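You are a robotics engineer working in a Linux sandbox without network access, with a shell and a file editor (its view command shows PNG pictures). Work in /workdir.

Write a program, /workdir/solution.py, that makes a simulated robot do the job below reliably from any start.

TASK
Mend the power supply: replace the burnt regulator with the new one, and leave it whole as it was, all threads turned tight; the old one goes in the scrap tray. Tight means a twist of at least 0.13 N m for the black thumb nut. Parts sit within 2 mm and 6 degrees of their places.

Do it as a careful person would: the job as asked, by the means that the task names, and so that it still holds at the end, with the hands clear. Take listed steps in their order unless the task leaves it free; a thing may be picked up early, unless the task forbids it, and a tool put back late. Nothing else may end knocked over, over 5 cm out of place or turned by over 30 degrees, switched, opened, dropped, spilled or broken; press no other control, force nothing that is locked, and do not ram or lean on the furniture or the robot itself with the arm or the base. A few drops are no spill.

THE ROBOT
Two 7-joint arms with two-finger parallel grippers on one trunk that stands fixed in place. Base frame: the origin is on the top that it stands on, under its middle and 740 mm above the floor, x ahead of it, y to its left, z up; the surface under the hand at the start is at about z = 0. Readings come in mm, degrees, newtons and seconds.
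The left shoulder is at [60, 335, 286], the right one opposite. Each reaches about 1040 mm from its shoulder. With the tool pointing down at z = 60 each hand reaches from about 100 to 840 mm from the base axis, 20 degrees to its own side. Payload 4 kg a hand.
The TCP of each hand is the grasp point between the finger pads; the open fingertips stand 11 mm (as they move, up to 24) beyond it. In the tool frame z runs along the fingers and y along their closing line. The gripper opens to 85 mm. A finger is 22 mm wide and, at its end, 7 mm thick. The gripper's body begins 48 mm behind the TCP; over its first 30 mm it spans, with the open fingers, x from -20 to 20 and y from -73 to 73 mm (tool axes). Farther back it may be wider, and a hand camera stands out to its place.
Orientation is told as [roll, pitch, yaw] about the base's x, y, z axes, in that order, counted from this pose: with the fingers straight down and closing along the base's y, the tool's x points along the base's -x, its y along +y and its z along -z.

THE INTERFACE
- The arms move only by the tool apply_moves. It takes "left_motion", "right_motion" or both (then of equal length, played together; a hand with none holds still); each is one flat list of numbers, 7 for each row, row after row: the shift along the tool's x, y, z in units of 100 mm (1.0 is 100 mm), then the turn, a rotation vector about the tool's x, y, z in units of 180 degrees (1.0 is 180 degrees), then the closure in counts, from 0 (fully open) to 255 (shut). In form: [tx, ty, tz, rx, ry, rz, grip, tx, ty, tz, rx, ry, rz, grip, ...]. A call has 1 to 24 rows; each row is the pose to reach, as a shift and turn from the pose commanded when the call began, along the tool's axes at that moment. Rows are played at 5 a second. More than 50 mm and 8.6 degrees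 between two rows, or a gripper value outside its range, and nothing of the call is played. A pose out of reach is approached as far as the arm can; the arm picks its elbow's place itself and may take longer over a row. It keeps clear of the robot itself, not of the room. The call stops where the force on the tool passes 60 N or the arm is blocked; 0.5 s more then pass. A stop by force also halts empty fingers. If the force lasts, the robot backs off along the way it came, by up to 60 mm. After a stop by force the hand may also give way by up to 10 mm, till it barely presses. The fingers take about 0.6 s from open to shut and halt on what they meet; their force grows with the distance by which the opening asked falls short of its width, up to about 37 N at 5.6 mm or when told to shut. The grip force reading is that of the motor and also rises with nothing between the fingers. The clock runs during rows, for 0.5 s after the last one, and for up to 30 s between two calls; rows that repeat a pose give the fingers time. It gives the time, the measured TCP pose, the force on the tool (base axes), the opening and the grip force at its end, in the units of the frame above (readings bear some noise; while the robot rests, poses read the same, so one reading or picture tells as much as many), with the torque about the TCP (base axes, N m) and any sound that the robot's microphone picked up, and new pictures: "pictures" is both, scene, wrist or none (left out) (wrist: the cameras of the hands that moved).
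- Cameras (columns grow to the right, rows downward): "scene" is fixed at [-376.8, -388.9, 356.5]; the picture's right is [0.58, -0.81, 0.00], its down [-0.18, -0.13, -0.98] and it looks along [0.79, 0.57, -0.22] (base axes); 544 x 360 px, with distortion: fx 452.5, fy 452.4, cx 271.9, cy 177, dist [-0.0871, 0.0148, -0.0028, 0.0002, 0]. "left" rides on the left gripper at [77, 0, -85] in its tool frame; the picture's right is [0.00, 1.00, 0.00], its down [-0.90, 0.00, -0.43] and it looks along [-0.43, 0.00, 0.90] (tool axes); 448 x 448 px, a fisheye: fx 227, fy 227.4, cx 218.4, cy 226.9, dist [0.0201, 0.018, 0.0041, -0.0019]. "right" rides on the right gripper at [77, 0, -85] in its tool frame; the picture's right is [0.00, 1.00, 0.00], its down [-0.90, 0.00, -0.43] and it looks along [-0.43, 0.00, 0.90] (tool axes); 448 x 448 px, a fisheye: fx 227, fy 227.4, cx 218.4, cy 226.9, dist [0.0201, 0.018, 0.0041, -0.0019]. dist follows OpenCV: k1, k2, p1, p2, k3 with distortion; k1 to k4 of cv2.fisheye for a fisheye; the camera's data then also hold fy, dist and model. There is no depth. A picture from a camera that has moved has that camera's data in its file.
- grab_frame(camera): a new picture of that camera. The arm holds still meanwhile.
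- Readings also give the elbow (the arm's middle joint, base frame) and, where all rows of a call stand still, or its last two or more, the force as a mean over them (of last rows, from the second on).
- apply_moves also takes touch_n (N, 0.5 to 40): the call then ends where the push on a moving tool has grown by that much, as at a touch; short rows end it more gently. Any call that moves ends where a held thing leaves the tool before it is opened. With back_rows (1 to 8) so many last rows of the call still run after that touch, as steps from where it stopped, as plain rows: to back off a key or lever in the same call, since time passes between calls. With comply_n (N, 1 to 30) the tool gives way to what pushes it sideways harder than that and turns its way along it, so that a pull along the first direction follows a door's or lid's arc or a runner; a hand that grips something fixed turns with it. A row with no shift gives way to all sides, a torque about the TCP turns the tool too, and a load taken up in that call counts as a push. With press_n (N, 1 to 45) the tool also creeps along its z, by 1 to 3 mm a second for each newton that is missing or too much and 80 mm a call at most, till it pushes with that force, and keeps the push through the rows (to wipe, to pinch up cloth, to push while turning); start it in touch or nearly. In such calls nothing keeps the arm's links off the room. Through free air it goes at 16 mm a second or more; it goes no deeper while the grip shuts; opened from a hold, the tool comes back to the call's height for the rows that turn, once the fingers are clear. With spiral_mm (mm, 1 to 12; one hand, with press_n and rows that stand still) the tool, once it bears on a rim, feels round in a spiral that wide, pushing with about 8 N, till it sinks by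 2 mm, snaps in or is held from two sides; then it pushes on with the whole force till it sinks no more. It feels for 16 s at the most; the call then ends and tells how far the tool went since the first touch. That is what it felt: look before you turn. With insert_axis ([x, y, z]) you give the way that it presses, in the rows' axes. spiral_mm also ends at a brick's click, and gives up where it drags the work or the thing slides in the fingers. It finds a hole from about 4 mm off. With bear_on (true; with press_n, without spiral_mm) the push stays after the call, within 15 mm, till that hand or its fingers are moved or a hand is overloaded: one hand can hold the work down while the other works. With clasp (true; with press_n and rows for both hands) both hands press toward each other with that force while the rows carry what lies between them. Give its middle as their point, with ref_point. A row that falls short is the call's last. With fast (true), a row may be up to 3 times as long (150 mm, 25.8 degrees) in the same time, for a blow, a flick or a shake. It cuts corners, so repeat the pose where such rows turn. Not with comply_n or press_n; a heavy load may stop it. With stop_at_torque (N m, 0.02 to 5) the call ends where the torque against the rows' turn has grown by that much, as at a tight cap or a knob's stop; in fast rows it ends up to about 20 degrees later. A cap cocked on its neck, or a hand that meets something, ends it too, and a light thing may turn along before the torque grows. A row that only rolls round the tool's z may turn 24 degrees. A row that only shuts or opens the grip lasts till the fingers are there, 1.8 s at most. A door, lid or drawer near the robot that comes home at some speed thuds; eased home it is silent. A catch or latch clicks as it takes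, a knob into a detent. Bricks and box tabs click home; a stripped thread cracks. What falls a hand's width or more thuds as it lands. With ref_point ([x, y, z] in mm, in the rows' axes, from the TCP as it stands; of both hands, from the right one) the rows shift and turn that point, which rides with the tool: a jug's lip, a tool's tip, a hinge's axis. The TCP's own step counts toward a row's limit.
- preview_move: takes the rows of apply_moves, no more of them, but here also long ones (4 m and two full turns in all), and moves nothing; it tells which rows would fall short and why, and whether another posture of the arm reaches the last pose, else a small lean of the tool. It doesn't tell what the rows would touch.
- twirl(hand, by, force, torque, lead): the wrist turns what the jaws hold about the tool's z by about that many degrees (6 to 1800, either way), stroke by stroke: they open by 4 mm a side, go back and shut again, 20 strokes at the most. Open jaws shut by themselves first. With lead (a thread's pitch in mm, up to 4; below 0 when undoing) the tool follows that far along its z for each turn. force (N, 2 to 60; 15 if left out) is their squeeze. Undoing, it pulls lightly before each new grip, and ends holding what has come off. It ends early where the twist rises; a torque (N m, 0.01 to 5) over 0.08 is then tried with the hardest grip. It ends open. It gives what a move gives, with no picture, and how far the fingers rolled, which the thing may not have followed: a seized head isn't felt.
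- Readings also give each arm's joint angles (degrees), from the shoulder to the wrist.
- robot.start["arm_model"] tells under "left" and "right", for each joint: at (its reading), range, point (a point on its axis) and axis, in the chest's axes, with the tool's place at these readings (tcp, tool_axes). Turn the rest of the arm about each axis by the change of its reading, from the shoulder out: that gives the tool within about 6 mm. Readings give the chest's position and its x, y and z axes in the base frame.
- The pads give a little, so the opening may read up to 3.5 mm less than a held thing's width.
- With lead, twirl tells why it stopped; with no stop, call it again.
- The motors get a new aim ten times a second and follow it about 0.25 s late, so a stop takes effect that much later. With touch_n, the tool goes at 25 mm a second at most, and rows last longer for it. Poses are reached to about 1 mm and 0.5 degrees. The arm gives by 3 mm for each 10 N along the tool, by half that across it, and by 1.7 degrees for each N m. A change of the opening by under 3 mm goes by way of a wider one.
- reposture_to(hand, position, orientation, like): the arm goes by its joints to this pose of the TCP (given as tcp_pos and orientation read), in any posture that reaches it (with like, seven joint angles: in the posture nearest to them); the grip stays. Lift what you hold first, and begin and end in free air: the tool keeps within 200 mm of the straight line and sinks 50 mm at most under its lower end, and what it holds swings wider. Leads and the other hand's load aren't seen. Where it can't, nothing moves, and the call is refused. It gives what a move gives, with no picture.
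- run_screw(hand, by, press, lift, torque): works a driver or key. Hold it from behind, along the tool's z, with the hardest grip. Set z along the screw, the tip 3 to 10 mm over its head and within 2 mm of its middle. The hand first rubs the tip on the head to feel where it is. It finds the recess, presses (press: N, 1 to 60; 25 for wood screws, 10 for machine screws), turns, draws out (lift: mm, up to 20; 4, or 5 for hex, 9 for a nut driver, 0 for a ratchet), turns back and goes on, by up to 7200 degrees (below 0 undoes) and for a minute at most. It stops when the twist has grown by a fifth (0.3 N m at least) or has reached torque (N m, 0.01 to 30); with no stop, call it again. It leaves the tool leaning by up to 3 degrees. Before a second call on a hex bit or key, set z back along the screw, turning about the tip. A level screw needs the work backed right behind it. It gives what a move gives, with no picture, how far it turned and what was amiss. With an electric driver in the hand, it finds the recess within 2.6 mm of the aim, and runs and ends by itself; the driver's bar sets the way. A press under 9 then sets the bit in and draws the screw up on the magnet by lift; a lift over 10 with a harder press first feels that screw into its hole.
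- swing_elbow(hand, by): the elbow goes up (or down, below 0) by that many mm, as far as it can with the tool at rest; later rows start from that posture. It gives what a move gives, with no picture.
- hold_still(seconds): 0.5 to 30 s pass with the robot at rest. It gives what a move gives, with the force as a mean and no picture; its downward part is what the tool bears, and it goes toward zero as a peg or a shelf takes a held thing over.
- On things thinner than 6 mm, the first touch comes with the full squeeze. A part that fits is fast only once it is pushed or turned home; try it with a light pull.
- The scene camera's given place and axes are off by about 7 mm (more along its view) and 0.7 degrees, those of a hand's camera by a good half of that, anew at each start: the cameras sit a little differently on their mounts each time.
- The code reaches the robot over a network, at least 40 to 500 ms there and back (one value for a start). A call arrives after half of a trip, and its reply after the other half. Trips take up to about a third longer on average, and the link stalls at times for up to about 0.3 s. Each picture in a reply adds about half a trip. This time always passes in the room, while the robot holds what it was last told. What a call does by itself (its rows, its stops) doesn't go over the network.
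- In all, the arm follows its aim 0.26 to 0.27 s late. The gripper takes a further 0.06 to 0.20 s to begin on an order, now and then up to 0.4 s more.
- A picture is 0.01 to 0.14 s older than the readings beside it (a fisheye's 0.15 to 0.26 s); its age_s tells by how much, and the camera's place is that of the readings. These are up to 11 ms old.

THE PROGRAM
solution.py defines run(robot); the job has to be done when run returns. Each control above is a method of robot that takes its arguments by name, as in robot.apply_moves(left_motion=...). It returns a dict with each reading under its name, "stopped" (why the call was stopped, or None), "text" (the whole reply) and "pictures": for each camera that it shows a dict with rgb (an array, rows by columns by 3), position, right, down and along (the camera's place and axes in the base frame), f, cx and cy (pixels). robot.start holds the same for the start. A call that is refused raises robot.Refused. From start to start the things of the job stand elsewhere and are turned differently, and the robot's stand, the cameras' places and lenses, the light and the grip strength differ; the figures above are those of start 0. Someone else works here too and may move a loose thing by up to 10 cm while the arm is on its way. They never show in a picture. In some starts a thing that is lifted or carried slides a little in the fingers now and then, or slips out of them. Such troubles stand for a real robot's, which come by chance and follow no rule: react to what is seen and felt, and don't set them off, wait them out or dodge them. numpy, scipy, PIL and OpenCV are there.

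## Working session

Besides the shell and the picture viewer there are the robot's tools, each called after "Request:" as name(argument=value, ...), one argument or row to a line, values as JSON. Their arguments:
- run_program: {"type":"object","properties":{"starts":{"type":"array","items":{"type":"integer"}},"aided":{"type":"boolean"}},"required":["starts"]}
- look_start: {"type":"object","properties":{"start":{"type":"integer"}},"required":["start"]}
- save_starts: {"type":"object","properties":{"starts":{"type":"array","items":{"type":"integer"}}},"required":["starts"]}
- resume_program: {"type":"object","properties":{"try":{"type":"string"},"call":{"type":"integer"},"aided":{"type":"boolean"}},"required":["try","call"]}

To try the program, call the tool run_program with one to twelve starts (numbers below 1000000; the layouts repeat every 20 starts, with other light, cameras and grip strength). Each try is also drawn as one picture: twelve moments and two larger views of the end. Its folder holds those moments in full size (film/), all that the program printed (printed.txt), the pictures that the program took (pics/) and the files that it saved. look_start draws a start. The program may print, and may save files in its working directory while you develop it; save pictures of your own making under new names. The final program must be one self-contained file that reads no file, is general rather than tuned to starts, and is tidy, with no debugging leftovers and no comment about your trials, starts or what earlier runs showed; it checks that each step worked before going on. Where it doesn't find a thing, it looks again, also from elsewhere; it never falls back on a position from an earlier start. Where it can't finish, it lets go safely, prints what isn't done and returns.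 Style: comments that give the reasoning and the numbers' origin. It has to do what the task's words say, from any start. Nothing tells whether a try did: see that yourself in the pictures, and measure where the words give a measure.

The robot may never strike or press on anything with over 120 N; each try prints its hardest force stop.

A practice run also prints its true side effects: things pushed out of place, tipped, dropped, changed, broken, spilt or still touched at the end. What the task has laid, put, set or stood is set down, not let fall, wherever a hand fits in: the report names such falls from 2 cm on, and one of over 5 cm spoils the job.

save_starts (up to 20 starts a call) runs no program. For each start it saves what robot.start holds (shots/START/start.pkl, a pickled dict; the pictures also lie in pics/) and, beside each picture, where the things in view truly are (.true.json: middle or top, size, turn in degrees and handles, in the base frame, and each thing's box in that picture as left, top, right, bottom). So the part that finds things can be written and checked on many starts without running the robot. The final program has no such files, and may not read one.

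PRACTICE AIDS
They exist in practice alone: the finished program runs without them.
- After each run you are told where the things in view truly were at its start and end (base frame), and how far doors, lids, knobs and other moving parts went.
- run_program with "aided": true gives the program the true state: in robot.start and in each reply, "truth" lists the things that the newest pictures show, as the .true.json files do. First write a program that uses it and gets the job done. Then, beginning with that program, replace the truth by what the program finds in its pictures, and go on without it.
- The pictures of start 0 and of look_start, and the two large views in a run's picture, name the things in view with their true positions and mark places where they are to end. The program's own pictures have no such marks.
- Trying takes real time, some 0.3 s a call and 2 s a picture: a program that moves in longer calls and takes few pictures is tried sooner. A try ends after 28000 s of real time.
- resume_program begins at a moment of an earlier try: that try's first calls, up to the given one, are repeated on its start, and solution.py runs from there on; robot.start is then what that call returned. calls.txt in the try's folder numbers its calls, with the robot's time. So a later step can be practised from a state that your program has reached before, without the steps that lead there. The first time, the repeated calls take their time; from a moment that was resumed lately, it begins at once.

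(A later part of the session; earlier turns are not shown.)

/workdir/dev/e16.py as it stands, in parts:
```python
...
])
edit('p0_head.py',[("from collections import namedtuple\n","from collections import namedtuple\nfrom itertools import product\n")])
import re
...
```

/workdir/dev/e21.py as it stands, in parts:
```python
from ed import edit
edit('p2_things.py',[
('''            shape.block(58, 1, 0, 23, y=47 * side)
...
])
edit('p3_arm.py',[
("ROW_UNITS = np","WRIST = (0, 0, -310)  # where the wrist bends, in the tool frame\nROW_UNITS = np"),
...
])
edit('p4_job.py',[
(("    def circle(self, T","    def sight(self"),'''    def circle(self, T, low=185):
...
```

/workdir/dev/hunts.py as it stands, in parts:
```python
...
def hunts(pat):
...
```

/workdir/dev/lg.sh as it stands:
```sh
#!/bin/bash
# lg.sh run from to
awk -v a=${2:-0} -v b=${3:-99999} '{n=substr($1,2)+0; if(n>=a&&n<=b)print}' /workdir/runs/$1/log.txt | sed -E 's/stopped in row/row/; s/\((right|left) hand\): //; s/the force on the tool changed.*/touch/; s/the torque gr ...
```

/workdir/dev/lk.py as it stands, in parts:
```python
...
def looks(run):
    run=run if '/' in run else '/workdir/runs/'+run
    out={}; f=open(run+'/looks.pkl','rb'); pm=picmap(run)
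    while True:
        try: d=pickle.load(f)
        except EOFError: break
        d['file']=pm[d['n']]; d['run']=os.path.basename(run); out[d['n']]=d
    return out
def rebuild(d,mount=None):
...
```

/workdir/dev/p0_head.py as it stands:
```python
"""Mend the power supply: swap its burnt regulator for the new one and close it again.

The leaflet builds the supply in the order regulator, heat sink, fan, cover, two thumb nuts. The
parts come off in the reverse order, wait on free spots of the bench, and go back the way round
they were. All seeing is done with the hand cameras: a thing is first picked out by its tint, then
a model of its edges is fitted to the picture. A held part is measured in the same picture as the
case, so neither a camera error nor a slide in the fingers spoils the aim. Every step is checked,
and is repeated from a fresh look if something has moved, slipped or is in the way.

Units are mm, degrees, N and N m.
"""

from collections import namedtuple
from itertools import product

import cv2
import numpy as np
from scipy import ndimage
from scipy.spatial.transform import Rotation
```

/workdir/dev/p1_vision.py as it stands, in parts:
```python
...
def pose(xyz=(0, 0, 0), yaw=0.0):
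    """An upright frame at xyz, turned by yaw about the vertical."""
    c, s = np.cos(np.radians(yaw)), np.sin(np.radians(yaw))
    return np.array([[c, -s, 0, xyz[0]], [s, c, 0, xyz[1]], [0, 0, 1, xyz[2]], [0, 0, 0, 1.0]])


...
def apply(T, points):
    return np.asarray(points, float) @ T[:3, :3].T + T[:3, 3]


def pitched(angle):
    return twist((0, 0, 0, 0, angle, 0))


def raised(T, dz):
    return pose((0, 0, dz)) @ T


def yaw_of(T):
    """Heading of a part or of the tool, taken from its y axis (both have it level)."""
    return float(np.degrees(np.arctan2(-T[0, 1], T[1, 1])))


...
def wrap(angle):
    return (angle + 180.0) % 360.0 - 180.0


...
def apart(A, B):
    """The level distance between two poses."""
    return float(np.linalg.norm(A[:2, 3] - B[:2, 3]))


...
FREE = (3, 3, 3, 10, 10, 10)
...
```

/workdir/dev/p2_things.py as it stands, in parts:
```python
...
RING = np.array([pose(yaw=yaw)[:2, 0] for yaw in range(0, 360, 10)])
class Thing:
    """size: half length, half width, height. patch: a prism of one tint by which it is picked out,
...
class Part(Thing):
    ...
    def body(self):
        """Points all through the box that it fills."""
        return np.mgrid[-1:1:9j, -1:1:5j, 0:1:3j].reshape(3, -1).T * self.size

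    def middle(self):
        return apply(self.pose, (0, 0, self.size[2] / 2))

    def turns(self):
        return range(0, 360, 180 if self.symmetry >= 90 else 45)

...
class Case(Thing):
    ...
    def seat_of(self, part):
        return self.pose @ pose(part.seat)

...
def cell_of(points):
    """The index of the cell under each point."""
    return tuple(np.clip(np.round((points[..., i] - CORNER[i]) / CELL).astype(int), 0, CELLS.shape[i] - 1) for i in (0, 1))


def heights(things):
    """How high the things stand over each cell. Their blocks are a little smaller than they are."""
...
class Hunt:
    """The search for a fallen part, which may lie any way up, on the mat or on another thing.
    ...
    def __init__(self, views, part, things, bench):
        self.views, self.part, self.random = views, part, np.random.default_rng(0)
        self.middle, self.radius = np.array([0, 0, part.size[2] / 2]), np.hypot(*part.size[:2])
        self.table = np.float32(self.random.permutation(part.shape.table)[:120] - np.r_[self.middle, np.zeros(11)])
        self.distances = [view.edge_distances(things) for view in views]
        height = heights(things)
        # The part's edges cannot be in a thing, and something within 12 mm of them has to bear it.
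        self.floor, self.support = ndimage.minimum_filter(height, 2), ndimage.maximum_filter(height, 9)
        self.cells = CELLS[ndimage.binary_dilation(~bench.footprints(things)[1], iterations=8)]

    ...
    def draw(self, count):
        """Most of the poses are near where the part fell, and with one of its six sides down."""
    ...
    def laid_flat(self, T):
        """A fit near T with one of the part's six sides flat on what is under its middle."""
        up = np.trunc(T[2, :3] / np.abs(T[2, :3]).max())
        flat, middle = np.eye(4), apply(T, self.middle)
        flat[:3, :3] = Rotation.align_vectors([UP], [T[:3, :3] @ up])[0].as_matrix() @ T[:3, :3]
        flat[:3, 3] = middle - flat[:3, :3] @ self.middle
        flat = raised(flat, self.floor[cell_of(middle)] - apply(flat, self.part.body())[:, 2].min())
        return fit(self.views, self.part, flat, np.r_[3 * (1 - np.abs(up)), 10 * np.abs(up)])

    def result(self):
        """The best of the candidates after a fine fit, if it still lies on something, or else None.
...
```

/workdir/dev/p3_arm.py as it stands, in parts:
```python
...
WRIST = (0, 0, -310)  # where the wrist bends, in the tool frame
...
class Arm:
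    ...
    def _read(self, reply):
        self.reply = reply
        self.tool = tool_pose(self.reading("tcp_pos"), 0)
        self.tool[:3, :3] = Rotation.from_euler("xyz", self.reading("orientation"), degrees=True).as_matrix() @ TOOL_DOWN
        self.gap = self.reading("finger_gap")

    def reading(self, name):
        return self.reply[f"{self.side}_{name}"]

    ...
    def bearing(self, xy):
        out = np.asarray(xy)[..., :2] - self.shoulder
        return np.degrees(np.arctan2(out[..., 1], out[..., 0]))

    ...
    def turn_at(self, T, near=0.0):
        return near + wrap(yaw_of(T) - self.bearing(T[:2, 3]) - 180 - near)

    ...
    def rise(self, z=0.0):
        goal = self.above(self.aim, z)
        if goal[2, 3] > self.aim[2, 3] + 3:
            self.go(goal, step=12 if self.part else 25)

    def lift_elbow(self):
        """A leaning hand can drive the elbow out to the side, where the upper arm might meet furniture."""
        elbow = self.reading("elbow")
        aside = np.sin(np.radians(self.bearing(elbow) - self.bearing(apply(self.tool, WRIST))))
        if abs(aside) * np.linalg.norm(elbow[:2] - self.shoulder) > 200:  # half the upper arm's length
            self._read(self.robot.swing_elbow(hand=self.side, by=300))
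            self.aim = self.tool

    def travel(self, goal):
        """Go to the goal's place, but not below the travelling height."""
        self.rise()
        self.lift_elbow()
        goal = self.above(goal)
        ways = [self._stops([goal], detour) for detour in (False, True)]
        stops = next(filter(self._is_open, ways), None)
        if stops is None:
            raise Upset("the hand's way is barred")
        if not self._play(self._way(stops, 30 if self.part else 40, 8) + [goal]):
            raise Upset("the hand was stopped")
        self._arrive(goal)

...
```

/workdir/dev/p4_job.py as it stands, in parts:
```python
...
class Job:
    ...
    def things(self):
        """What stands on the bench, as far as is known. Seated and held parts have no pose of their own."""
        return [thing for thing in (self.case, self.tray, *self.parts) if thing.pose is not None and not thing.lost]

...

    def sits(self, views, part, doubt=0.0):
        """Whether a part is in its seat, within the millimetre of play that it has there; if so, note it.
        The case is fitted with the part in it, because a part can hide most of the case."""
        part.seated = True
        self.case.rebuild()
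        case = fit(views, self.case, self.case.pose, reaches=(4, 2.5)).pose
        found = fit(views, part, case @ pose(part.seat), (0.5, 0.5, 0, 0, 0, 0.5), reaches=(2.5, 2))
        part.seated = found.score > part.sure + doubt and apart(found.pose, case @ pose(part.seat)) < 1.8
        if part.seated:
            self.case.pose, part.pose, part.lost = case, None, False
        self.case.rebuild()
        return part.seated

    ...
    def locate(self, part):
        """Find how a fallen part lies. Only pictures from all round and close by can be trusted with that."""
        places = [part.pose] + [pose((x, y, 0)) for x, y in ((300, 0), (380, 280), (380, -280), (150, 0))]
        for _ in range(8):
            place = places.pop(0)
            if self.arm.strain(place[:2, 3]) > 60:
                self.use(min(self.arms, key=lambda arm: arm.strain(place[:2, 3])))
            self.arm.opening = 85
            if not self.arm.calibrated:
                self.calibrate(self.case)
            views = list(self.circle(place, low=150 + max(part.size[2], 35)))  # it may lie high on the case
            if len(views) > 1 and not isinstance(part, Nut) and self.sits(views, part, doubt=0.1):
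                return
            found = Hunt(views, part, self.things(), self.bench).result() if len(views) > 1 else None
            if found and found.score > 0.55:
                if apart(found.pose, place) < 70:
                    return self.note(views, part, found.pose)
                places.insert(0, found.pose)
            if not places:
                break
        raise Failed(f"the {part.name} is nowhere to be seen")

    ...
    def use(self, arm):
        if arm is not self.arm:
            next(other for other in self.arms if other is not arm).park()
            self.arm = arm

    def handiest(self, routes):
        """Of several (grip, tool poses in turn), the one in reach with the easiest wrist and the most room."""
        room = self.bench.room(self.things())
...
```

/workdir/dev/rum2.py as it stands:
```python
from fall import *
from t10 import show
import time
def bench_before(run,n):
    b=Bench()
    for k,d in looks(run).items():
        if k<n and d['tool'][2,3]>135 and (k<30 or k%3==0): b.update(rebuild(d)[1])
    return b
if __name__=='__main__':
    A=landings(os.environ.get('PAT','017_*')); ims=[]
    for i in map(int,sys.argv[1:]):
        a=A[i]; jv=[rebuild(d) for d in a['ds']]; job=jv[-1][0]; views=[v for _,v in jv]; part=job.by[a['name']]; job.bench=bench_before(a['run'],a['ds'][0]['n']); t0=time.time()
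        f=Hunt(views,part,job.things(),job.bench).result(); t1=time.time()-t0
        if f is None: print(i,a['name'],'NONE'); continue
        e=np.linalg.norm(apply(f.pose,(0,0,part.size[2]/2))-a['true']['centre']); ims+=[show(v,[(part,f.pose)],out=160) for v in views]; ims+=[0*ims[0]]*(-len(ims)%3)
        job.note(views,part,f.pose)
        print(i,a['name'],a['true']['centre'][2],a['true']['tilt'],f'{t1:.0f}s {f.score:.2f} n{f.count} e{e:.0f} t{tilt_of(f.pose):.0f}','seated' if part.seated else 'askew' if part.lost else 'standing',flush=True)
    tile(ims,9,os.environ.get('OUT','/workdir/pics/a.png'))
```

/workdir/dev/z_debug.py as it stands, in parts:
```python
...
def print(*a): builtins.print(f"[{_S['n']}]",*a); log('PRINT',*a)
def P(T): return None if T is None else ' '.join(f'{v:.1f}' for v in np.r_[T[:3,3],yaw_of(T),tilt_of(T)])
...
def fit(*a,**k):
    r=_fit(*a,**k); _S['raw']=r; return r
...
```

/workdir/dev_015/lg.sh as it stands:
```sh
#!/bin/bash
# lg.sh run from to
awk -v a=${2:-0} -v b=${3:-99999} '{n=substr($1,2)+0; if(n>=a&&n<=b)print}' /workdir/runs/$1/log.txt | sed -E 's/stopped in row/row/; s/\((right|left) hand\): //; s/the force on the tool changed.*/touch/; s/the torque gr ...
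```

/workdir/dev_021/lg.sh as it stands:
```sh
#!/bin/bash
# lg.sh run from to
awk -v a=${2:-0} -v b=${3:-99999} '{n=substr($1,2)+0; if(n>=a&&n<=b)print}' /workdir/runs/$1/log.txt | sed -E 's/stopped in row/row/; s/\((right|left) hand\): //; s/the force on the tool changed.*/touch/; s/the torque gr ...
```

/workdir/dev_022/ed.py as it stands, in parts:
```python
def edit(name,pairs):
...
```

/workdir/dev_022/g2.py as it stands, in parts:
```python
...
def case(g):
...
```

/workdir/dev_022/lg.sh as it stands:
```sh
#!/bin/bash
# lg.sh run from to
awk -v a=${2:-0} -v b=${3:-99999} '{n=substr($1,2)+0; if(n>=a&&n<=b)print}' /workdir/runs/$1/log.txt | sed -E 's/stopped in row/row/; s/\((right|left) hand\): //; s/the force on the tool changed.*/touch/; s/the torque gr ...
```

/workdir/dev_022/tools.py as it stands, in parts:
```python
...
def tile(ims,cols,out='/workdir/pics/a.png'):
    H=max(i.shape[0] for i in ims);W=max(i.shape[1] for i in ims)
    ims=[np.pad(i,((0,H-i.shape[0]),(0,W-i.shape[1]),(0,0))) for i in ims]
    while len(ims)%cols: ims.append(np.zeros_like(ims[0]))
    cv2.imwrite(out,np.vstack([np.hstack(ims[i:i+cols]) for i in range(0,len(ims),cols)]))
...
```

```bash
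cd /workdir/runs; grep -h " sits " 022_*/log.txt | awk '{n=$4; if($5=="regulator"||$5=="sink"){print $4,$6,$12}else{print $4,$5,$11}}' | sort | awk '{k=$1" "$2; a[k]=a[k]" "$3} END{for(k in a)print k,a[k]}'; echo; grep " sits " 02[34]_*/log.txt | cut -c1-170 | head -60; cd ../dev; cat > t14.py <<'E'
from lk import *
ims=[]
for run,ns in (('024_start117',(307,364,367)),('022_start80',(336,345,349,384))):
    L=looks(run)
    for n in ns:
        job,v=rebuild(L[n]); T=job.case.seat_of(job.new)
        ims.append(draw(v,[(job.new,T)],sc=3,size=130))
tile(ims,4)
E
python3 t14.py
```

```text
heat True  0.77 0.79 0.81 0.83 0.83 0.92 0.97 0.98 0.98 0.98 1.00
fan True  0.73 0.74 0.83 0.88 0.91 0.92 0.92 0.93 0.95 0.95 0.98
new True  0.64 0.84 0.86 0.89 0.89 0.93 0.96 0.97 0.99 0.99 1.00
cover False  0.00 0.10 0.17 0.22 0.30 0.35 0.37 0.38 0.53 0.55
cover True  0.73 0.79 0.84 0.85 0.86 0.86 0.87 0.91 0.96 0.97 0.98

023_start100/log.txt:[270 533]  sits fan True 290.8 148.2 0.0 80.2 0.0 0.83 [-0.1 -0.1  0.   0.   0.   0.5] TRUE [291. 147.] z83.0 y-99.0 t0
023_start100/log.txt:[338 643]  sits heat sink False 291.0 147.8 0.0 80.2 0.0 0.18 [1.  1.6 0.  0.  0.  0.1] TRUE [226. 197.] z0.0 y-65.0 t59
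023_start100/log.txt:[380 746]  sits heat sink False 291.0 147.8 0.0 80.2 0.0 0.36 [2.8 0.1 0.  0.  0.  0.7] TRUE [ 420. -196.] z0.0 y-120.0 t0
023_start101/log.txt:[315 543]  sits heat sink False 281.5 232.0 0.0 88.0 0.0 0.20 [-0.8 -0.9  0.   0.   0.  -0.1] TRUE [129. 256.] z0.0 y-110.0 t0
023_start101/log.txt:[359 600]  sits heat sink False 281.5 232.0 0.0 88.0 0.0 0.32 [-0.5 -1.   0.   0.   0.   0.2] TRUE [129. 256.] z0.0 y-110.0 t0
023_start101/log.txt:[427 660]  sits heat sink False 281.5 232.0 0.0 88.0 0.0 0.00 [0. 0. 0. 0. 0. 0.] 
023_start101/log.txt:[448 712]  sits heat sink False 281.5 232.0 0.0 88.0 0.0 0.25 [ 0.6 -2.5  0.   0.   0.   0. ] 
023_start101/log.txt:[469 765]  sits heat sink False 281.5 232.0 0.0 88.0 0.0 0.17 [ 1.  -0.4  0.   0.   0.   0. ] 
023_start102/log.txt:[237 424]  sits cover False 329.7 226.9 0.0 133.4 0.0 0.25 [-1.7 -4.3  0.   0.   0.   0.2] TRUE [266.  19.] z-5.0 y-6.0 t162
023_start102/log.txt:[281 522]  sits cover False 329.7 226.9 0.0 133.4 0.0 0.30 [ 0.1 -4.6  0.   0.   0.   0. ] TRUE [245.  73.] z0.0 y-54.0 t90
023_start102/log.txt:[306 574]  sits cover False 329.7 226.9 0.0 133.4 0.0 0.26 [-0.7 -4.8  0.   0.   0.   0.1] TRUE [245.  73.] z0.0 y-54.0 t90
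023_start102/log.txt:[331 624]  sits cover False 329.7 226.9 0.0 133.4 0.0 0.29 [ 0.  -4.8  0.   0.   0.  -0.1] TRUE [245.  73.] z0.0 y-54.0 t90
023_start102/log.txt:[356 674]  sits cover False 329.7 226.9 0.0 133.4 0.0 0.30 [ 0.  -4.7  0.   0.   0.   0. ] TRUE [245.  73.] z0.0 y-54.0 t90
023_start102/log.txt:[381 725]  sits cover False 329.7 226.9 0.0 133.4 0.0 0.28 [-2.7 -4.7  0.   0.   0.   0.1] TRUE [245.  73.] z0.0 y-54.0 t90
023_start102/log.txt:[406 776]  sits cover False 329.7 226.9 0.0 133.4 0.0 0.32 [-0.  -4.7  0.   0.   0.   0. ] TRUE [245.  73.] z0.0 y-54.0 t90
023_start102/log.txt:[431 827]  sits cover False 329.7 226.9 0.0 133.4 0.0 0.30 [-0.  -4.5  0.   0.   0.   0.1] TRUE [245.  73.] z0.0 y-54.0 t90
023_start102/log.txt:[456 878]  sits cover False 329.7 226.9 0.0 133.4 0.0 0.30 [ 0.1 -4.7  0.   0.   0.   0.1] TRUE [245.  73.] z0.0 y-54.0 t90
023_start102/log.txt:[481 929]  sits cover False 329.7 226.9 0.0 133.4 0.0 0.29 [ 0.3 -4.6  0.   0.   0.  -0. ] TRUE [245.  73.] z0.0 y-54.0 t90
023_start102/log.txt:[506 980]  sits cover False 329.7 226.9 0.0 133.4 0.0 0.31 [-0.  -4.6  0.   0.   0.  -0. ] TRUE [245.  73.] z0.0 y-54.0 t90
023_start102/log.txt:[531 1029]  sits cover False 329.7 226.9 0.0 133.4 0.0 0.31 [ 0.2 -4.8  0.   0.   0.  -0.1] TRUE [245.  73.] z0.0 y-54.0 t90
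023_start102/log.txt:[556 1080]  sits cover False 329.7 226.9 0.0 133.4 0.0 0.30 [-0.3 -4.7  0.   0.   0.   0. ] TRUE [245.  73.] z0.0 y-54.0 t90
023_start102/log.txt:[581 1131]  sits cover False 329.7 226.9 0.0 133.4 0.0 0.30 [ 0.1 -4.8  0.   0.   0.  -0.2] TRUE [245.  73.] z0.0 y-54.0 t90
023_start104/log.txt:[436 923]  sits fan False 290.9 231.0 0.0 66.8 0.0 0.32 [-0.2  0.6  0.   0.   0.   0.2] 
023_start105/log.txt:[262 466]  sits fan False 450.1 243.0 0.0 103.6 0.0 0.45 [ 0.5 -0.2  0.   0.   0.   0.1] TRUE [535. 348.] z0.0 y45.0 t90
023_start105/log.txt:[283 521]  sits fan False 450.1 243.0 0.0 103.6 0.0 0.37 [0.8 0.  0.  0.  0.  0.4] TRUE [535. 348.] z0.0 y45.0 t90
023_start105/log.txt:[351 616]  sits fan False 450.1 243.0 0.0 103.6 0.0 0.48 [-0.3  1.3  0.   0.   0.   0.1] TRUE [312.  20.] z0.0 y-2.0 t90
023_start105/log.txt:[402 710]  sits fan False 450.1 243.0 0.0 103.6 0.0 0.56 [0.  2.  0.  0.  0.  0.6] TRUE [ 359. -184.] z0.0 y1.0 t0
023_start105/log.txt:[464 815]  sits burnt regulator True 449.4 243.1 0.0 103.8 0.0 0.98 [0.1 0.1 0.  0.  0.  0. ] TRUE [449. 243.] z48.0 y-77.0 t0
023_start106/log.txt:[246 464]  sits cover False 200.5 93.9 0.0 113.9 0.0 0.19 [-0.3  2.5  0.   0.   0.  -0.5] TRUE [ 248. -152.] z0.0 y-2.0 t180
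023_start106/log.txt:[267 521]  sits cover False 200.5 93.9 0.0 113.9 0.0 0.17 [-0.1  2.5  0.   0.   0.  -0.9] TRUE [ 248. -152.] z0.0 y-2.0 t180
023_start106/log.txt:[339 667]  sits cover False 200.6 93.9 0.0 113.7 0.0 0.25 [ 2.3 -0.3  0.   0.   0.   0.2] TRUE [ 241. -118.] z0.0 y-89.0 t90
023_start106/log.txt:[370 739]  sits cover False 200.6 93.9 0.0 113.7 0.0 0.25 [ 2.2 -0.7  0.   0.   0.   0.5] TRUE [ 242. -120.] z0.0 y-89.0 t90
023_start106/log.txt:[409 830]  sits cover False 200.6 93.9 0.0 113.7 0.0 0.22 [ 0.9 -0.4  0.   0.   0.  -0.2] TRUE [386.  33.] z0.0 y-89.0 t0
023_start106/log.txt:[500 1002]  sits burnt regulator False 200.9 94.1 0.0 113.8 0.0 0.26 [-0.2  0.8  0.   0.   0.   0.2] TRUE [320. -66.] z0.0 y-108.0 t0
023_start107/log.txt:[329 559]  sits burnt regulator False 270.2 28.4 0.0 110.8 0.0 0.44 [0.2 2.3 0.  0.  0.  0.2] TRUE [ 322. -160.] z4.0 y-33.0 t0
023_start108/log.txt:[231 429]  sits cover False 395.4 136.4 0.0 85.1 0.0 0.26 [ 0.6 -4.1  0.   0.   0.  -0. ] TRUE [239.  91.] z0.0 y-90.0 t0
023_start108/log.txt:[294 544]  sits heat sink False 395.7 136.4 0.0 85.1 0.0 0.17 [-0.2  1.1  0.   0.   0.  -0. ] TRUE [464. 267.] z0.0 y3.0 t90
023_start108/log.txt:[334 638]  sits heat sink False 395.7 136.4 0.0 85.1 0.0 0.23 [-0.5  0.8  0.   0.   0.  -0.2] TRUE [518. 331.] z0.0 y-122.0 t0
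023_start109/log.txt:[276 487]  sits fan False 301.5 -50.2 0.0 9.9 0.0 0.31 [-0.6  0.6  0.   0.   0.   0.1] TRUE [165. 106.] z0.0 y93.0 t0
023_start110/log.txt:[266 440]  sits fan False 141.7 127.2 0.0 75.1 0.0 0.36 [-0.2  0.   0.   0.   0.   0.3] TRUE [321.  44.] z0.0 y-92.0 t0
023_start110/log.txt:[306 512]  sits heat sink False 142.0 127.2 0.0 75.3 0.0 0.18 [-0.   0.4  0.   0.   0.   0.2] TRUE [182.  -1.] z0.0 y169.0 t0
023_start111/log.txt:[371 763]  sits burnt regulator False 346.7 234.3 0.0 158.6 0.0 0.47 [-0.7  1.6  0.   0.   0.   0. ] TRUE [288. 119.] z0.0 y-163.0 t180
023_start111/log.txt:[392 823]  sits burnt regulator False 346.7 234.3 0.0 158.6 0.0 0.53 [-0.  1.  0.  0.  0. -0.] TRUE [288. 119.] z0.0 y-163.0 t180
023_start111/log.txt:[432 930]  sits burnt regulator False 346.7 234.3 0.0 158.6 0.0 0.34 [ 0.1  1.   0.   0.   0.  -0.1] TRUE [ 433. -148.] z0.0 y52.0 t90
023_start111/log.txt:[473 1037]  sits burnt regulator False 346.7 234.3 0.0 158.6 0.0 0.38 [-0.2  1.1  0.   0.   0.  -0.1] TRUE [ 360. -119.] z0.0 y90.0 t90
023_start111/log.txt:[515 1142]  sits burnt regulator False 346.7 234.3 0.0 158.6 0.0 0.31 [-0.1  1.1  0.   0.   0.   0. ] TRUE [ 371. -118.] z0.0 y90.0 t90
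023_start111/log.txt:[560 1249]  sits burnt regulator False 346.7 234.3 0.0 158.6 0.0 0.13 [ 0.4 -0.4  0.   0.   0.   0.6] TRUE [152.   3.] z0.0 y120.0 t90
023_start111/log.txt:[600 1344]  sits burnt regulator False 346.7 234.3 0.0 158.6 0.0 0.00 [-0.7 -0.4  0.   0.   0.  -0.6] TRUE [ 549. -132.] z0.0 y-120.0 t0
024_start101/log.txt:[375 679]  sits heat sink False 282.0 231.5 0.0 88.1 0.0 0.19 [-0.9 -0.7  0.   0.   0.   0. ] TRUE [171. 233.] z0.0 y-87.0 t90
024_start101/log.txt:[442 811]  sits heat sink False 281.4 232.2 0.0 87.7 0.0 0.33 [-1.9 -4.3  0.   0.   0.  -0.4] TRUE [ 156. -125.] z0.0 y60.0 t0
024_start102/log.txt:[251 438]  sits cover False 329.6 226.6 0.0 132.7 0.0 0.27 [-1.  -4.5  0.   0.   0.   0.3] TRUE [246. 113.] z0.0 y8.0 t0
024_start102/log.txt:[313 552]  sits heat sink False 329.9 226.4 0.0 132.9 0.0 0.13 [-1.  -0.1  0.   0.   0.  -0.1] TRUE [318. 181.] z48.0 y-66.0 t27
024_start102/log.txt:[375 671]  sits heat sink False 330.6 226.6 0.0 133.5 0.0 0.22 [ 0.2  0.1  0.   0.   0.  -0. ] TRUE [ 217. -161.] z0.0 y-119.0 t0
024_start103/log.txt:[273 529]  sits cover True 239.2 137.8 0.0 60.4 0.0 0.90 [-0. -0.  0.  0.  0.  0.] TRUE [240. 138.] z48.0 y-119.0 t0
024_start104/log.txt:[270 528]  sits fan True 290.5 230.8 0.0 66.6 0.0 0.90 [-0.1 -0.   0.   0.   0.   0. ] TRUE [290. 230.] z83.0 y-113.0 t0
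024_start111/log.txt:[352 735]  sits burnt regulator False 346.6 234.5 0.0 158.3 0.0 0.39 [-1.4  1.4  0.   0.   0.  -0. ] TRUE [352. 130.] z0.0 y9.0 t0
024_start111/log.txt:[386 817]  sits burnt regulator False 346.6 234.5 0.0 158.3 0.0 0.48 [-1.6  0.   0.   0.   0.  -0.1] TRUE [342. 128.] z0.0 y9.0 t0
024_start111/log.txt:[439 938]  sits burnt regulator False 346.6 234.5 0.0 158.3 0.0 0.50 [-1.6  0.6  0.   0.   0.  -0. ] TRUE [335. 115.] z0.0 y60.0 t0
024_start112/log.txt:[282 446]  sits cover False 271.0 -59.0 0.0 62.0 0.0 0.20 [-0.4  0.7  0.   0.   0.   0.1] TRUE [344. 168.] z0.0 y163.0 t180
024_start112/log.txt:[303 498]  sits cover False 271.0 -59.0 0.0 62.0 0.0 0.25 [-2.   0.   0.   0.   0.  -0.2] TRUE [344. 168.] z0.0 y163.0 t180
```

View /workdir/pics/a.png

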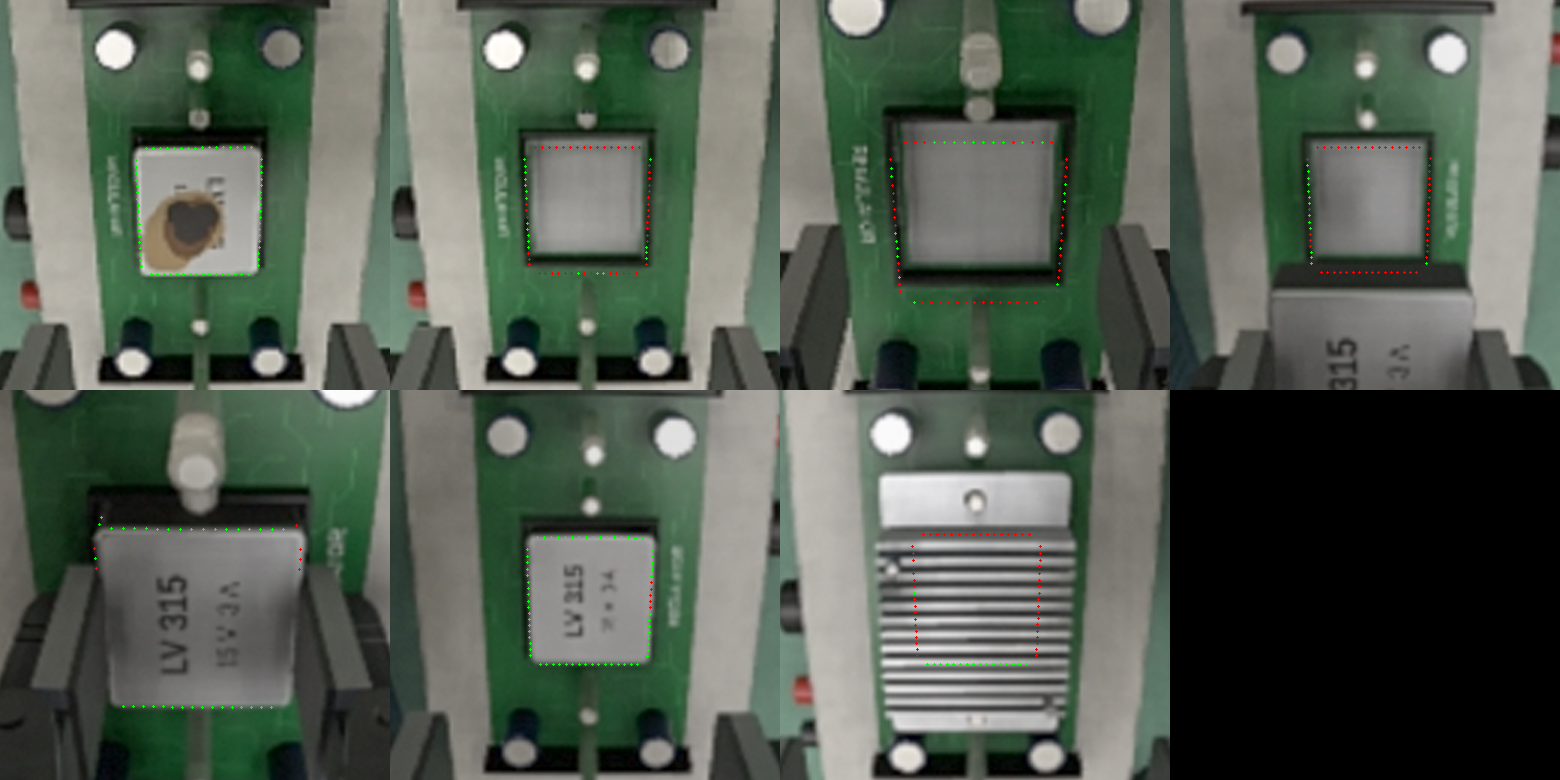

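```bash
cd /workdir/dev; ./lg.sh 024_start115 | grep -v -E "preview" | tail -32; cat rum4.py hunts.py
```

```text
[106 212]   SWING [178.2, 279.2, 686.2] [26.0, 17.2, 23.5, 117.4, -9.6, 47.0, -118.4] None
[110 216]  measure first nut 0.63 held [ 0.   0.  24.8] 456.8 379.7 136.5 -119.7 0.0 TRUE [456. 378.] z134.0 y13.0 t0
[112 225]   move {'touch_n': 4} [455.1, 380.5, 27.6] [0.0, 0.0, -120.2] F [-0.2, -0.7, 0.4] T [0.0, 0.01, 0.0] gap 21.8 row 7 touch
[116 229]  track first nut True 0.95 453.9 379.2 0.0 -120.1 0.0 TRUE [454. 379.] z0.0 y12.0 t0
[116 229] STEP 2 take off the second nut real 322
[117 229]  stroke 130
[122 239]  track power supply True 0.93 389.0 236.4 0.0 70.5 0.0 TRUE [389.6 235.9] z0.0 y-110.0 t0
[125 241]  track power supply True 0.94 389.1 236.2 0.0 70.5 0.0 TRUE [389.6 235.9] z0.0 y-110.0 t0
[129 251]   pull 5.0 [371.6, 187.1, 129.8] [-0.1, -0.5, -6.2]
[137 266]   pull 4.3 [370.4, 186.8, 131.0] [-2.8, -2.1, -3.6]
[145 282]   pull 5.1 [371.4, 184.5, 131.9] [-2.0, -6.4, -6.1]
[154 300]   pull 6.3 [371.0, 185.5, 132.2] [-3.1, -0.4, -7.1]
[163 317]   pull 5.0 [371.1, 185.2, 132.9] [-2.2, -2.9, -4.8]
[172 335]   pull 3.0 [370.9, 185.3, 133.9] [-0.8, -3.5, -2.5]
[179 349]   pull 4.9 [371.0, 185.5, 134.3] [-3.0, -1.8, -5.5]
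[188 367]   pull 5.5 [371.0, 185.4, 133.9] [-3.7, -0.9, -4.8]
[196 383]   pull 0.0 [371.1, 187.8, 137.4] [-0.3, -0.4, -1.8]
[197 384]   pull 0.1 [371.7, 187.0, 139.3] [-0.1, 0.5, -0.9]
[198 386]   pull -0.4 [372.2, 187.7, 140.4] [-0.2, -0.2, -0.4]
[198 386]  hold second nut left 372.2 187.7 140.4 -75.4 179.8 turn 130 held [ 0.   0.  26.5] gap 21.5 F [-0.2, -0.2, -0.4]
[200 387]  free_spot 396.0 68.0 0.0 90.0 0.0
[201 392]   SWING [154.6, 247.6, 690.4] [44.6, 16.8, 25.4, 118.6, -10.1, 46.6, -117.9] None
[204 396] DROPPED second nut rows 8 375.6 167.8 135.0 -106.5 0.1
[204 396] PRINT Trying again: the second nut slipped out.
[225 422]  hunt second nut 4 0.80 n180 [376.1 171.8 109.3] t15 TRUE [454.0, 379.0, 6.0] t0 y12.0 | [376.0, 171.0, 109.0] t0 y41.0
[225 422]  note second nut askew 377.5 172.1 103.5 -122.7 14.7
[226 422]  grip second nut left w22 plain False rest 0 tool 372.5 176.0 136.7 -122.7 157.3 z-of-x -0.34 z-of-y 0.19
[237 468] PRINT Trying again: the fingers missed.
[259 496]  hunt second nut 4 0.90 n131 [363.7 140.7   6. ] t180 TRUE [454.0, 379.0, 6.0] t0 y12.0 | [364.0, 140.0, 6.0] t180 y-57.0
[259 496]  note second nut askew 363.7 140.7 12.0 8.2 180.0
[259 496] PRINT Stopped: the second nut is out of reach. Not done: take off the second nut; take off the cover; take off the fan; take off the heat sink; put the burnt regulator in the scrap tray.
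[260 528] END real 1127
from hunts import *
from rum2 import bench_before
import time
A=hunts(sys.argv[1]) if sys.argv[1][:3]!='017' else landings('017_*'); ims=[]
for i in map(int,sys.argv[2:]):
    a=A[i]; jv=[rebuild(d) for d in a['ds']]; job=jv[-1][0]; views=[v for _,v in jv]; part=job.by[a['name']]; job.bench=bench_before(a['run'],a['ds'][0]['n']); t0=time.time()
    h=Hunt(views,part,job.things(),job.bench); lf=h.laid_flat; S=[]
    def laid(T):
        f=lf(T); S.append(f'[t{tilt_of(T):.0f}>{tilt_of(f.pose):.0f} {f.score:.2f} {f.closeness:.2f}] free {fit(views,part,T,FREE).score:.2f}'); return f
    h.laid_flat=laid; f=h.result(); t1=time.time()-t0
    if f is None: print(i,a['name'],'NONE'); continue
    e=np.linalg.norm(apply(f.pose,(0,0,part.size[2]/2))-a['true']['centre'])
    print(i,a['name'],a['true']['centre'][2],a['true']['tilt'],f'{t1:.0f}s {f.score:.2f} n{f.count} e{e:.1f} t{tilt_of(f.pose):.0f}',*S,flush=True)
from fall import *
from t10 import show
def hunts(pat):
    out=[]
    for run in sorted(glob.glob('/workdir/runs/'+pat)):
        L=looks(run)
        for l in open(run+'/log.txt'):
            m=re.match(r'\[(\d+) \d+\]  hunt (.*?) (\d) ([\d.]+) n(\d+) \[(.*?)\] t(\d+)',l)
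            if not m: continue
            n=int(m[1]); ds=[L[k] for k in L if k<=n][-int(m[3]):]; name=m[2]; mid=np.array(m[6].split(),float)
            c=[t for d in ds for t in d['truth'] if t['name']==NAMES.get(name,name) and 'centre' in t]
            t=min(c,key=lambda t:np.linalg.norm(mid-t['centre'])) if c else None
            if t and not (out and out[-1]['true'] and out[-1]['true']['centre']==t['centre'] and out[-1]['run']==os.path.basename(run) and '102' in run):
                out.append(dict(run=os.path.basename(run),n=n,name=name,ds=ds,true=t,mid=mid,score=float(m[4]),tilt=int(m[7])))
    return out
if __name__=='__main__':
    A=hunts(sys.argv[1]); ims=[]
    for i,a in enumerate(A): print(i,a['run'],a['n'],a['name'],len(a['ds']),a['true']['centre'],a['true']['tilt'],'|',a['score'],a['tilt'],round(np.linalg.norm(a['mid']-a['true']['centre'])))
    for i in map(int,sys.argv[2:]):
        a=A[i]
        for d in a['ds']:
            job,v=rebuild(d); im,M=crop(v,a['true']['centre'],max(job.by[a['name']].size)*1.3+3,190); cv2.putText(im,str(i),(5,15),0,0.5,(0,255,255),1); ims.append(im)
        ims+=[0*ims[0]]*(-len(ims)%4)
    if ims: tile(ims,8)
```

```bash
cd /workdir/dev; cat ed.py; cat > e22.py <<'E'
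from ed import edit
edit('p3_arm.py',[
(('    def lift_elbow(self):','    def travel(self, goal):'),
'''    def straighten(self):
        """A leaning hand can drive the elbow far out to the side, where the upper arm might meet furniture
        and the shoulder run out of its range. If so, the empty arm goes back to its natural posture."""
        shoulder = -self.sign * self.bearing(apply(self.tool, WRIST))
        if self.part or abs(wrap(self.reading("joint angles")[0] - shoulder)) < 60:  # it is within 45 in plain work
            return
        self.rise(300)  # the hand may sink by 50 mm on the way
        position = self.aim[:3, 3]
        natural = [-self.sign * self.bearing(position), 20, 0, 85, 0, 75, -self.sign * self.turn_at(self.aim)]
        with suppress(self.robot.Refused):
            self._read(self.robot.reposture_to(hand=self.side, position=position.tolist(),
                                               orientation=[0, 0, yaw_of(self.aim)], like=list(map(float, natural))))
            self.aim = self.tool

'''),
('        self.lift_elbow()\n','        self.straighten()\n'),
])
edit('p0_head.py',[('from itertools import product','from contextlib import suppress\nfrom itertools import product')])
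edit('p2_things.py',[
('180 if self.symmetry >= 90 else 45)','180 if self.symmetry >= 90 else 15)'),
('''        height = heights(things)
        # The part's edges''','''        self.height = heights(things)
        # The part's edges'''),
('ndimage.minimum_filter(height, 2), ndimage.maximum_filter(height, 9)','ndimage.minimum_filter(self.height, 2), ndimage.maximum_filter(self.height, 9)'),
('''        flat = raised(flat, self.floor[cell_of(middle)] - apply(flat, self.part.body())[:, 2].min())
        return fit(self.views, self.part, flat, np.r_[3 * (1 - np.abs(up)), 10 * np.abs(up)])''',
'''        levels = self.height[cell_of(middle[:2] + self.radius / 3 * RING)]
        flat = raised(flat, min(levels - apply(flat, self.part.body())[:, 2].min(), key=abs))
        return fit(self.views, self.part, flat, np.r_[3 * (1 - np.abs(up)), 10 * np.abs(up)])'''),
])
edit('p4_job.py',[
('def sits(self, views, part, doubt=0.0):','def sits(self, views, part, least=Thing.sure):'),
('found.score > part.sure + doubt and','found.score > least and'),
(('            if len(views) > 1 and not isinstance(part, Nut) and self.sits','                if apart(found.pose, place) < 70:'),
'''            found = Hunt(views, part, self.things(), self.bench).result() if len(views) > 1 else None
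            score = found.score if found else 0.0
            # It may have fallen into its seat, but the empty socket also looks somewhat like a regulator.
            if len(views) > 1 and not isinstance(part, Nut) and self.sits(views, part, least=max(score - 0.1, 0.75)):
                return
            if score > 0.55:
'''),
('''            self.arm = arm

''','''            self.arm = arm
            arm.straighten()

'''),
])
E
python3 e22.py; sed -i 's/if name==.swing_elbow.: log(.  SWING.,/if name=="reposture_to": log("  REPOSTURE",/; s/if name in(.apply_moves.,.swing_elbow.)/if name in("apply_moves","reposture_to")/' z_debug.py; grep -n "REPOSTURE" z_debug.py; export OMP_NUM_THREADS=1; python3 hunts.py '024_*'
```

```text
def edit(name,pairs):
    p=open(name).read()
    for a,b in pairs:
        if isinstance(a,tuple):
            i=p.index(a[0]); j=p.index(a[1],i+1) if a[1] else len(p); p=p[:i]+b+p[j:]
        else:
            assert p.count(a)>=1,a; p=p.replace(a,b)
    open(name,'w').write(p)
25:            if name=="reposture_to": log("  REPOSTURE",r[sd+'_elbow'],r[sd+'_joint angles'],r['stopped'])
0 024_start101 226 second nut 4 [278.0, 65.0, 6.0] 180 | 0.96 180 1
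1 024_start101 247 second nut 4 [278.0, 65.0, 6.0] 180 | 0.96 180 1
2 024_start101 291 second nut 4 [217.0, -5.0, 6.0] 0 | 0.95 0 1
3 024_start101 375 heat sink 4 [171.0, 233.0, 25.0] 90 | 0.76 90 1
4 024_start101 442 heat sink 4 [156.0, -125.0, 14.0] 0 | 0.86 0 0
5 024_start102 251 cover 4 [246.0, 113.0, 36.0] 0 | 0.92 0 1
6 024_start102 313 heat sink 4 [318.0, 181.0, 72.0] 27 | 0.87 27 1
7 024_start102 375 heat sink 4 [217.0, -161.0, 14.0] 0 | 0.84 0 1
8 024_start103 126 first nut 4 [266.0, 184.0, 114.0] 0 | 0.87 12 1
9 024_start104 209 second nut 4 [226.0, 117.0, 6.0] 0 | 0.96 0 1
10 024_start111 223 second nut 4 [270.0, 144.0, 6.0] 0 | 1.0 0 1
11 024_start111 244 second nut 4 [270.0, 144.0, 6.0] 0 | 0.97 0 1
12 024_start111 352 burnt regulator 4 [352.0, 130.0, 7.0] 0 | 0.94 0 2
13 024_start111 386 burnt regulator 4 [342.0, 128.0, 7.0] 0 | 0.94 0 2
14 024_start111 439 burnt regulator 4 [335.0, 115.0, 7.0] 0 | 0.97 0 1
15 024_start112 282 cover 4 [344.0, 168.0, 36.0] 180 | 0.72 180 0
16 024_start112 303 cover 4 [344.0, 168.0, 36.0] 180 | 0.75 175 3
17 024_start112 431 cover 4 [344.0, 168.0, 36.0] 180 | 0.41 77 317
18 024_start113 222 second nut 4 [289.0, 102.0, 6.0] 0 | 0.76 0 1
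19 024_start114 135 first nut 4 [289.0, 29.0, 6.0] 180 | 0.86 180 1
20 024_start114 180 first nut 4 [272.0, 177.0, 11.0] 90 | 0.77 90 1
21 024_start114 222 first nut 4 [396.0, 81.0, 6.0] 0 | 0.99 0 1
22 024_start114 326 second nut 4 [246.0, -70.0, 126.0] 0 | 0.69 3 1
23 024_start115 225 second nut 4 [376.0, 171.0, 109.0] 0 | 0.8 15 1
24 024_start115 259 second nut 4 [364.0, 140.0, 6.0] 180 | 0.9 180 1
25 024_start116 141 first nut 4 [179.0, 176.0, 6.0] 0 | 0.98 0 2
26 024_start116 274 cover 4 [258.0, 32.0, 36.0] 0 | 0.92 0 1
27 024_start117 124 first nut 4 [282.0, 184.0, 114.0] 0 | 0.88 3 1
28 024_start117 338 burnt regulator 4 [287.0, 80.0, 7.0] 0 | 0.98 0 1
29 024_start118 214 second nut 4 [214.0, 26.0, 109.0] 180 | 0.84 180 1
30 024_start118 256 second nut 4 [350.0, -26.0, 11.0] 90 | 0.78 90 1
31 024_start118 322 second nut 4 [265.0, -352.0, 6.0] 0 | 0.99 0 1
32 024_start118 385 fan 4 [323.0, -11.0, 8.0] 180 | 0.83 180 1
33 024_start118 428 fan 4 [168.0, -159.0, 25.0] 90 | 0.78 90 1
34 024_start118 497 fan 4 [432.0, -350.0, 8.0] 0 | 0.78 0 1
```

```bash
cd /workdir/dev; export OMP_NUM_THREADS=1; nproc; for i in 8 16 22 23; do (python3 rum4.py '024_*' $i > /tmp/r$i.txt 2>&1 &) ; done; sleep 200; cat /tmp/r{8,16,22,23}.txt
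```

```text
1
8 first nut 114.0 0 52s 0.89 n174 e0.9 t0 [t6>0 0.89 0.65] free 0.89 [t174>180 0.65 0.49] free 0.82
16 cover 36.0 180 56s 0.57 n494 e3.9 t173 [t173>180 0.47 0.38] free 0.75
22 second nut 126.0 0 50s 0.69 n172 e1.3 t3 [t3>0 0.55 0.43] free 0.67 [t177>180 0.42 0.35] free 0.56
23 second nut 109.0 0 49s 0.83 n171 e0.8 t0 [t14>0 0.83 0.58] free 0.80 [t166>180 0.62 0.47] free 0.77
```

```bash
cd /workdir/dev; export OMP_NUM_THREADS=1; cat > t15.py <<'E'
from hunts import *
A=hunts('024_start112'); a=A[1]; jv=[rebuild(d) for d in a['ds']]; job=jv[-1][0]; views=[v for _,v in jv]; part=job.by['cover']
T=pose((344,168,72),163)@pitched(180)
f=fit(views,part,T,(3,3,0,0,0,10)); print(f.score,P(f.pose)); f2=fit(views,part,T,FREE); print(f2.score,P(f2.pose))
tile([draw(v,[(part,f.pose)],sc=3,size=260) for v in views],2)
E
python3 t15.py
```

```text
0.5625 [344.2, 170.2, 72.0, 162.6, 180.0]
0.7620192307692307 [344.1, 170.2, 69.0, 162.5, 175.0]
```

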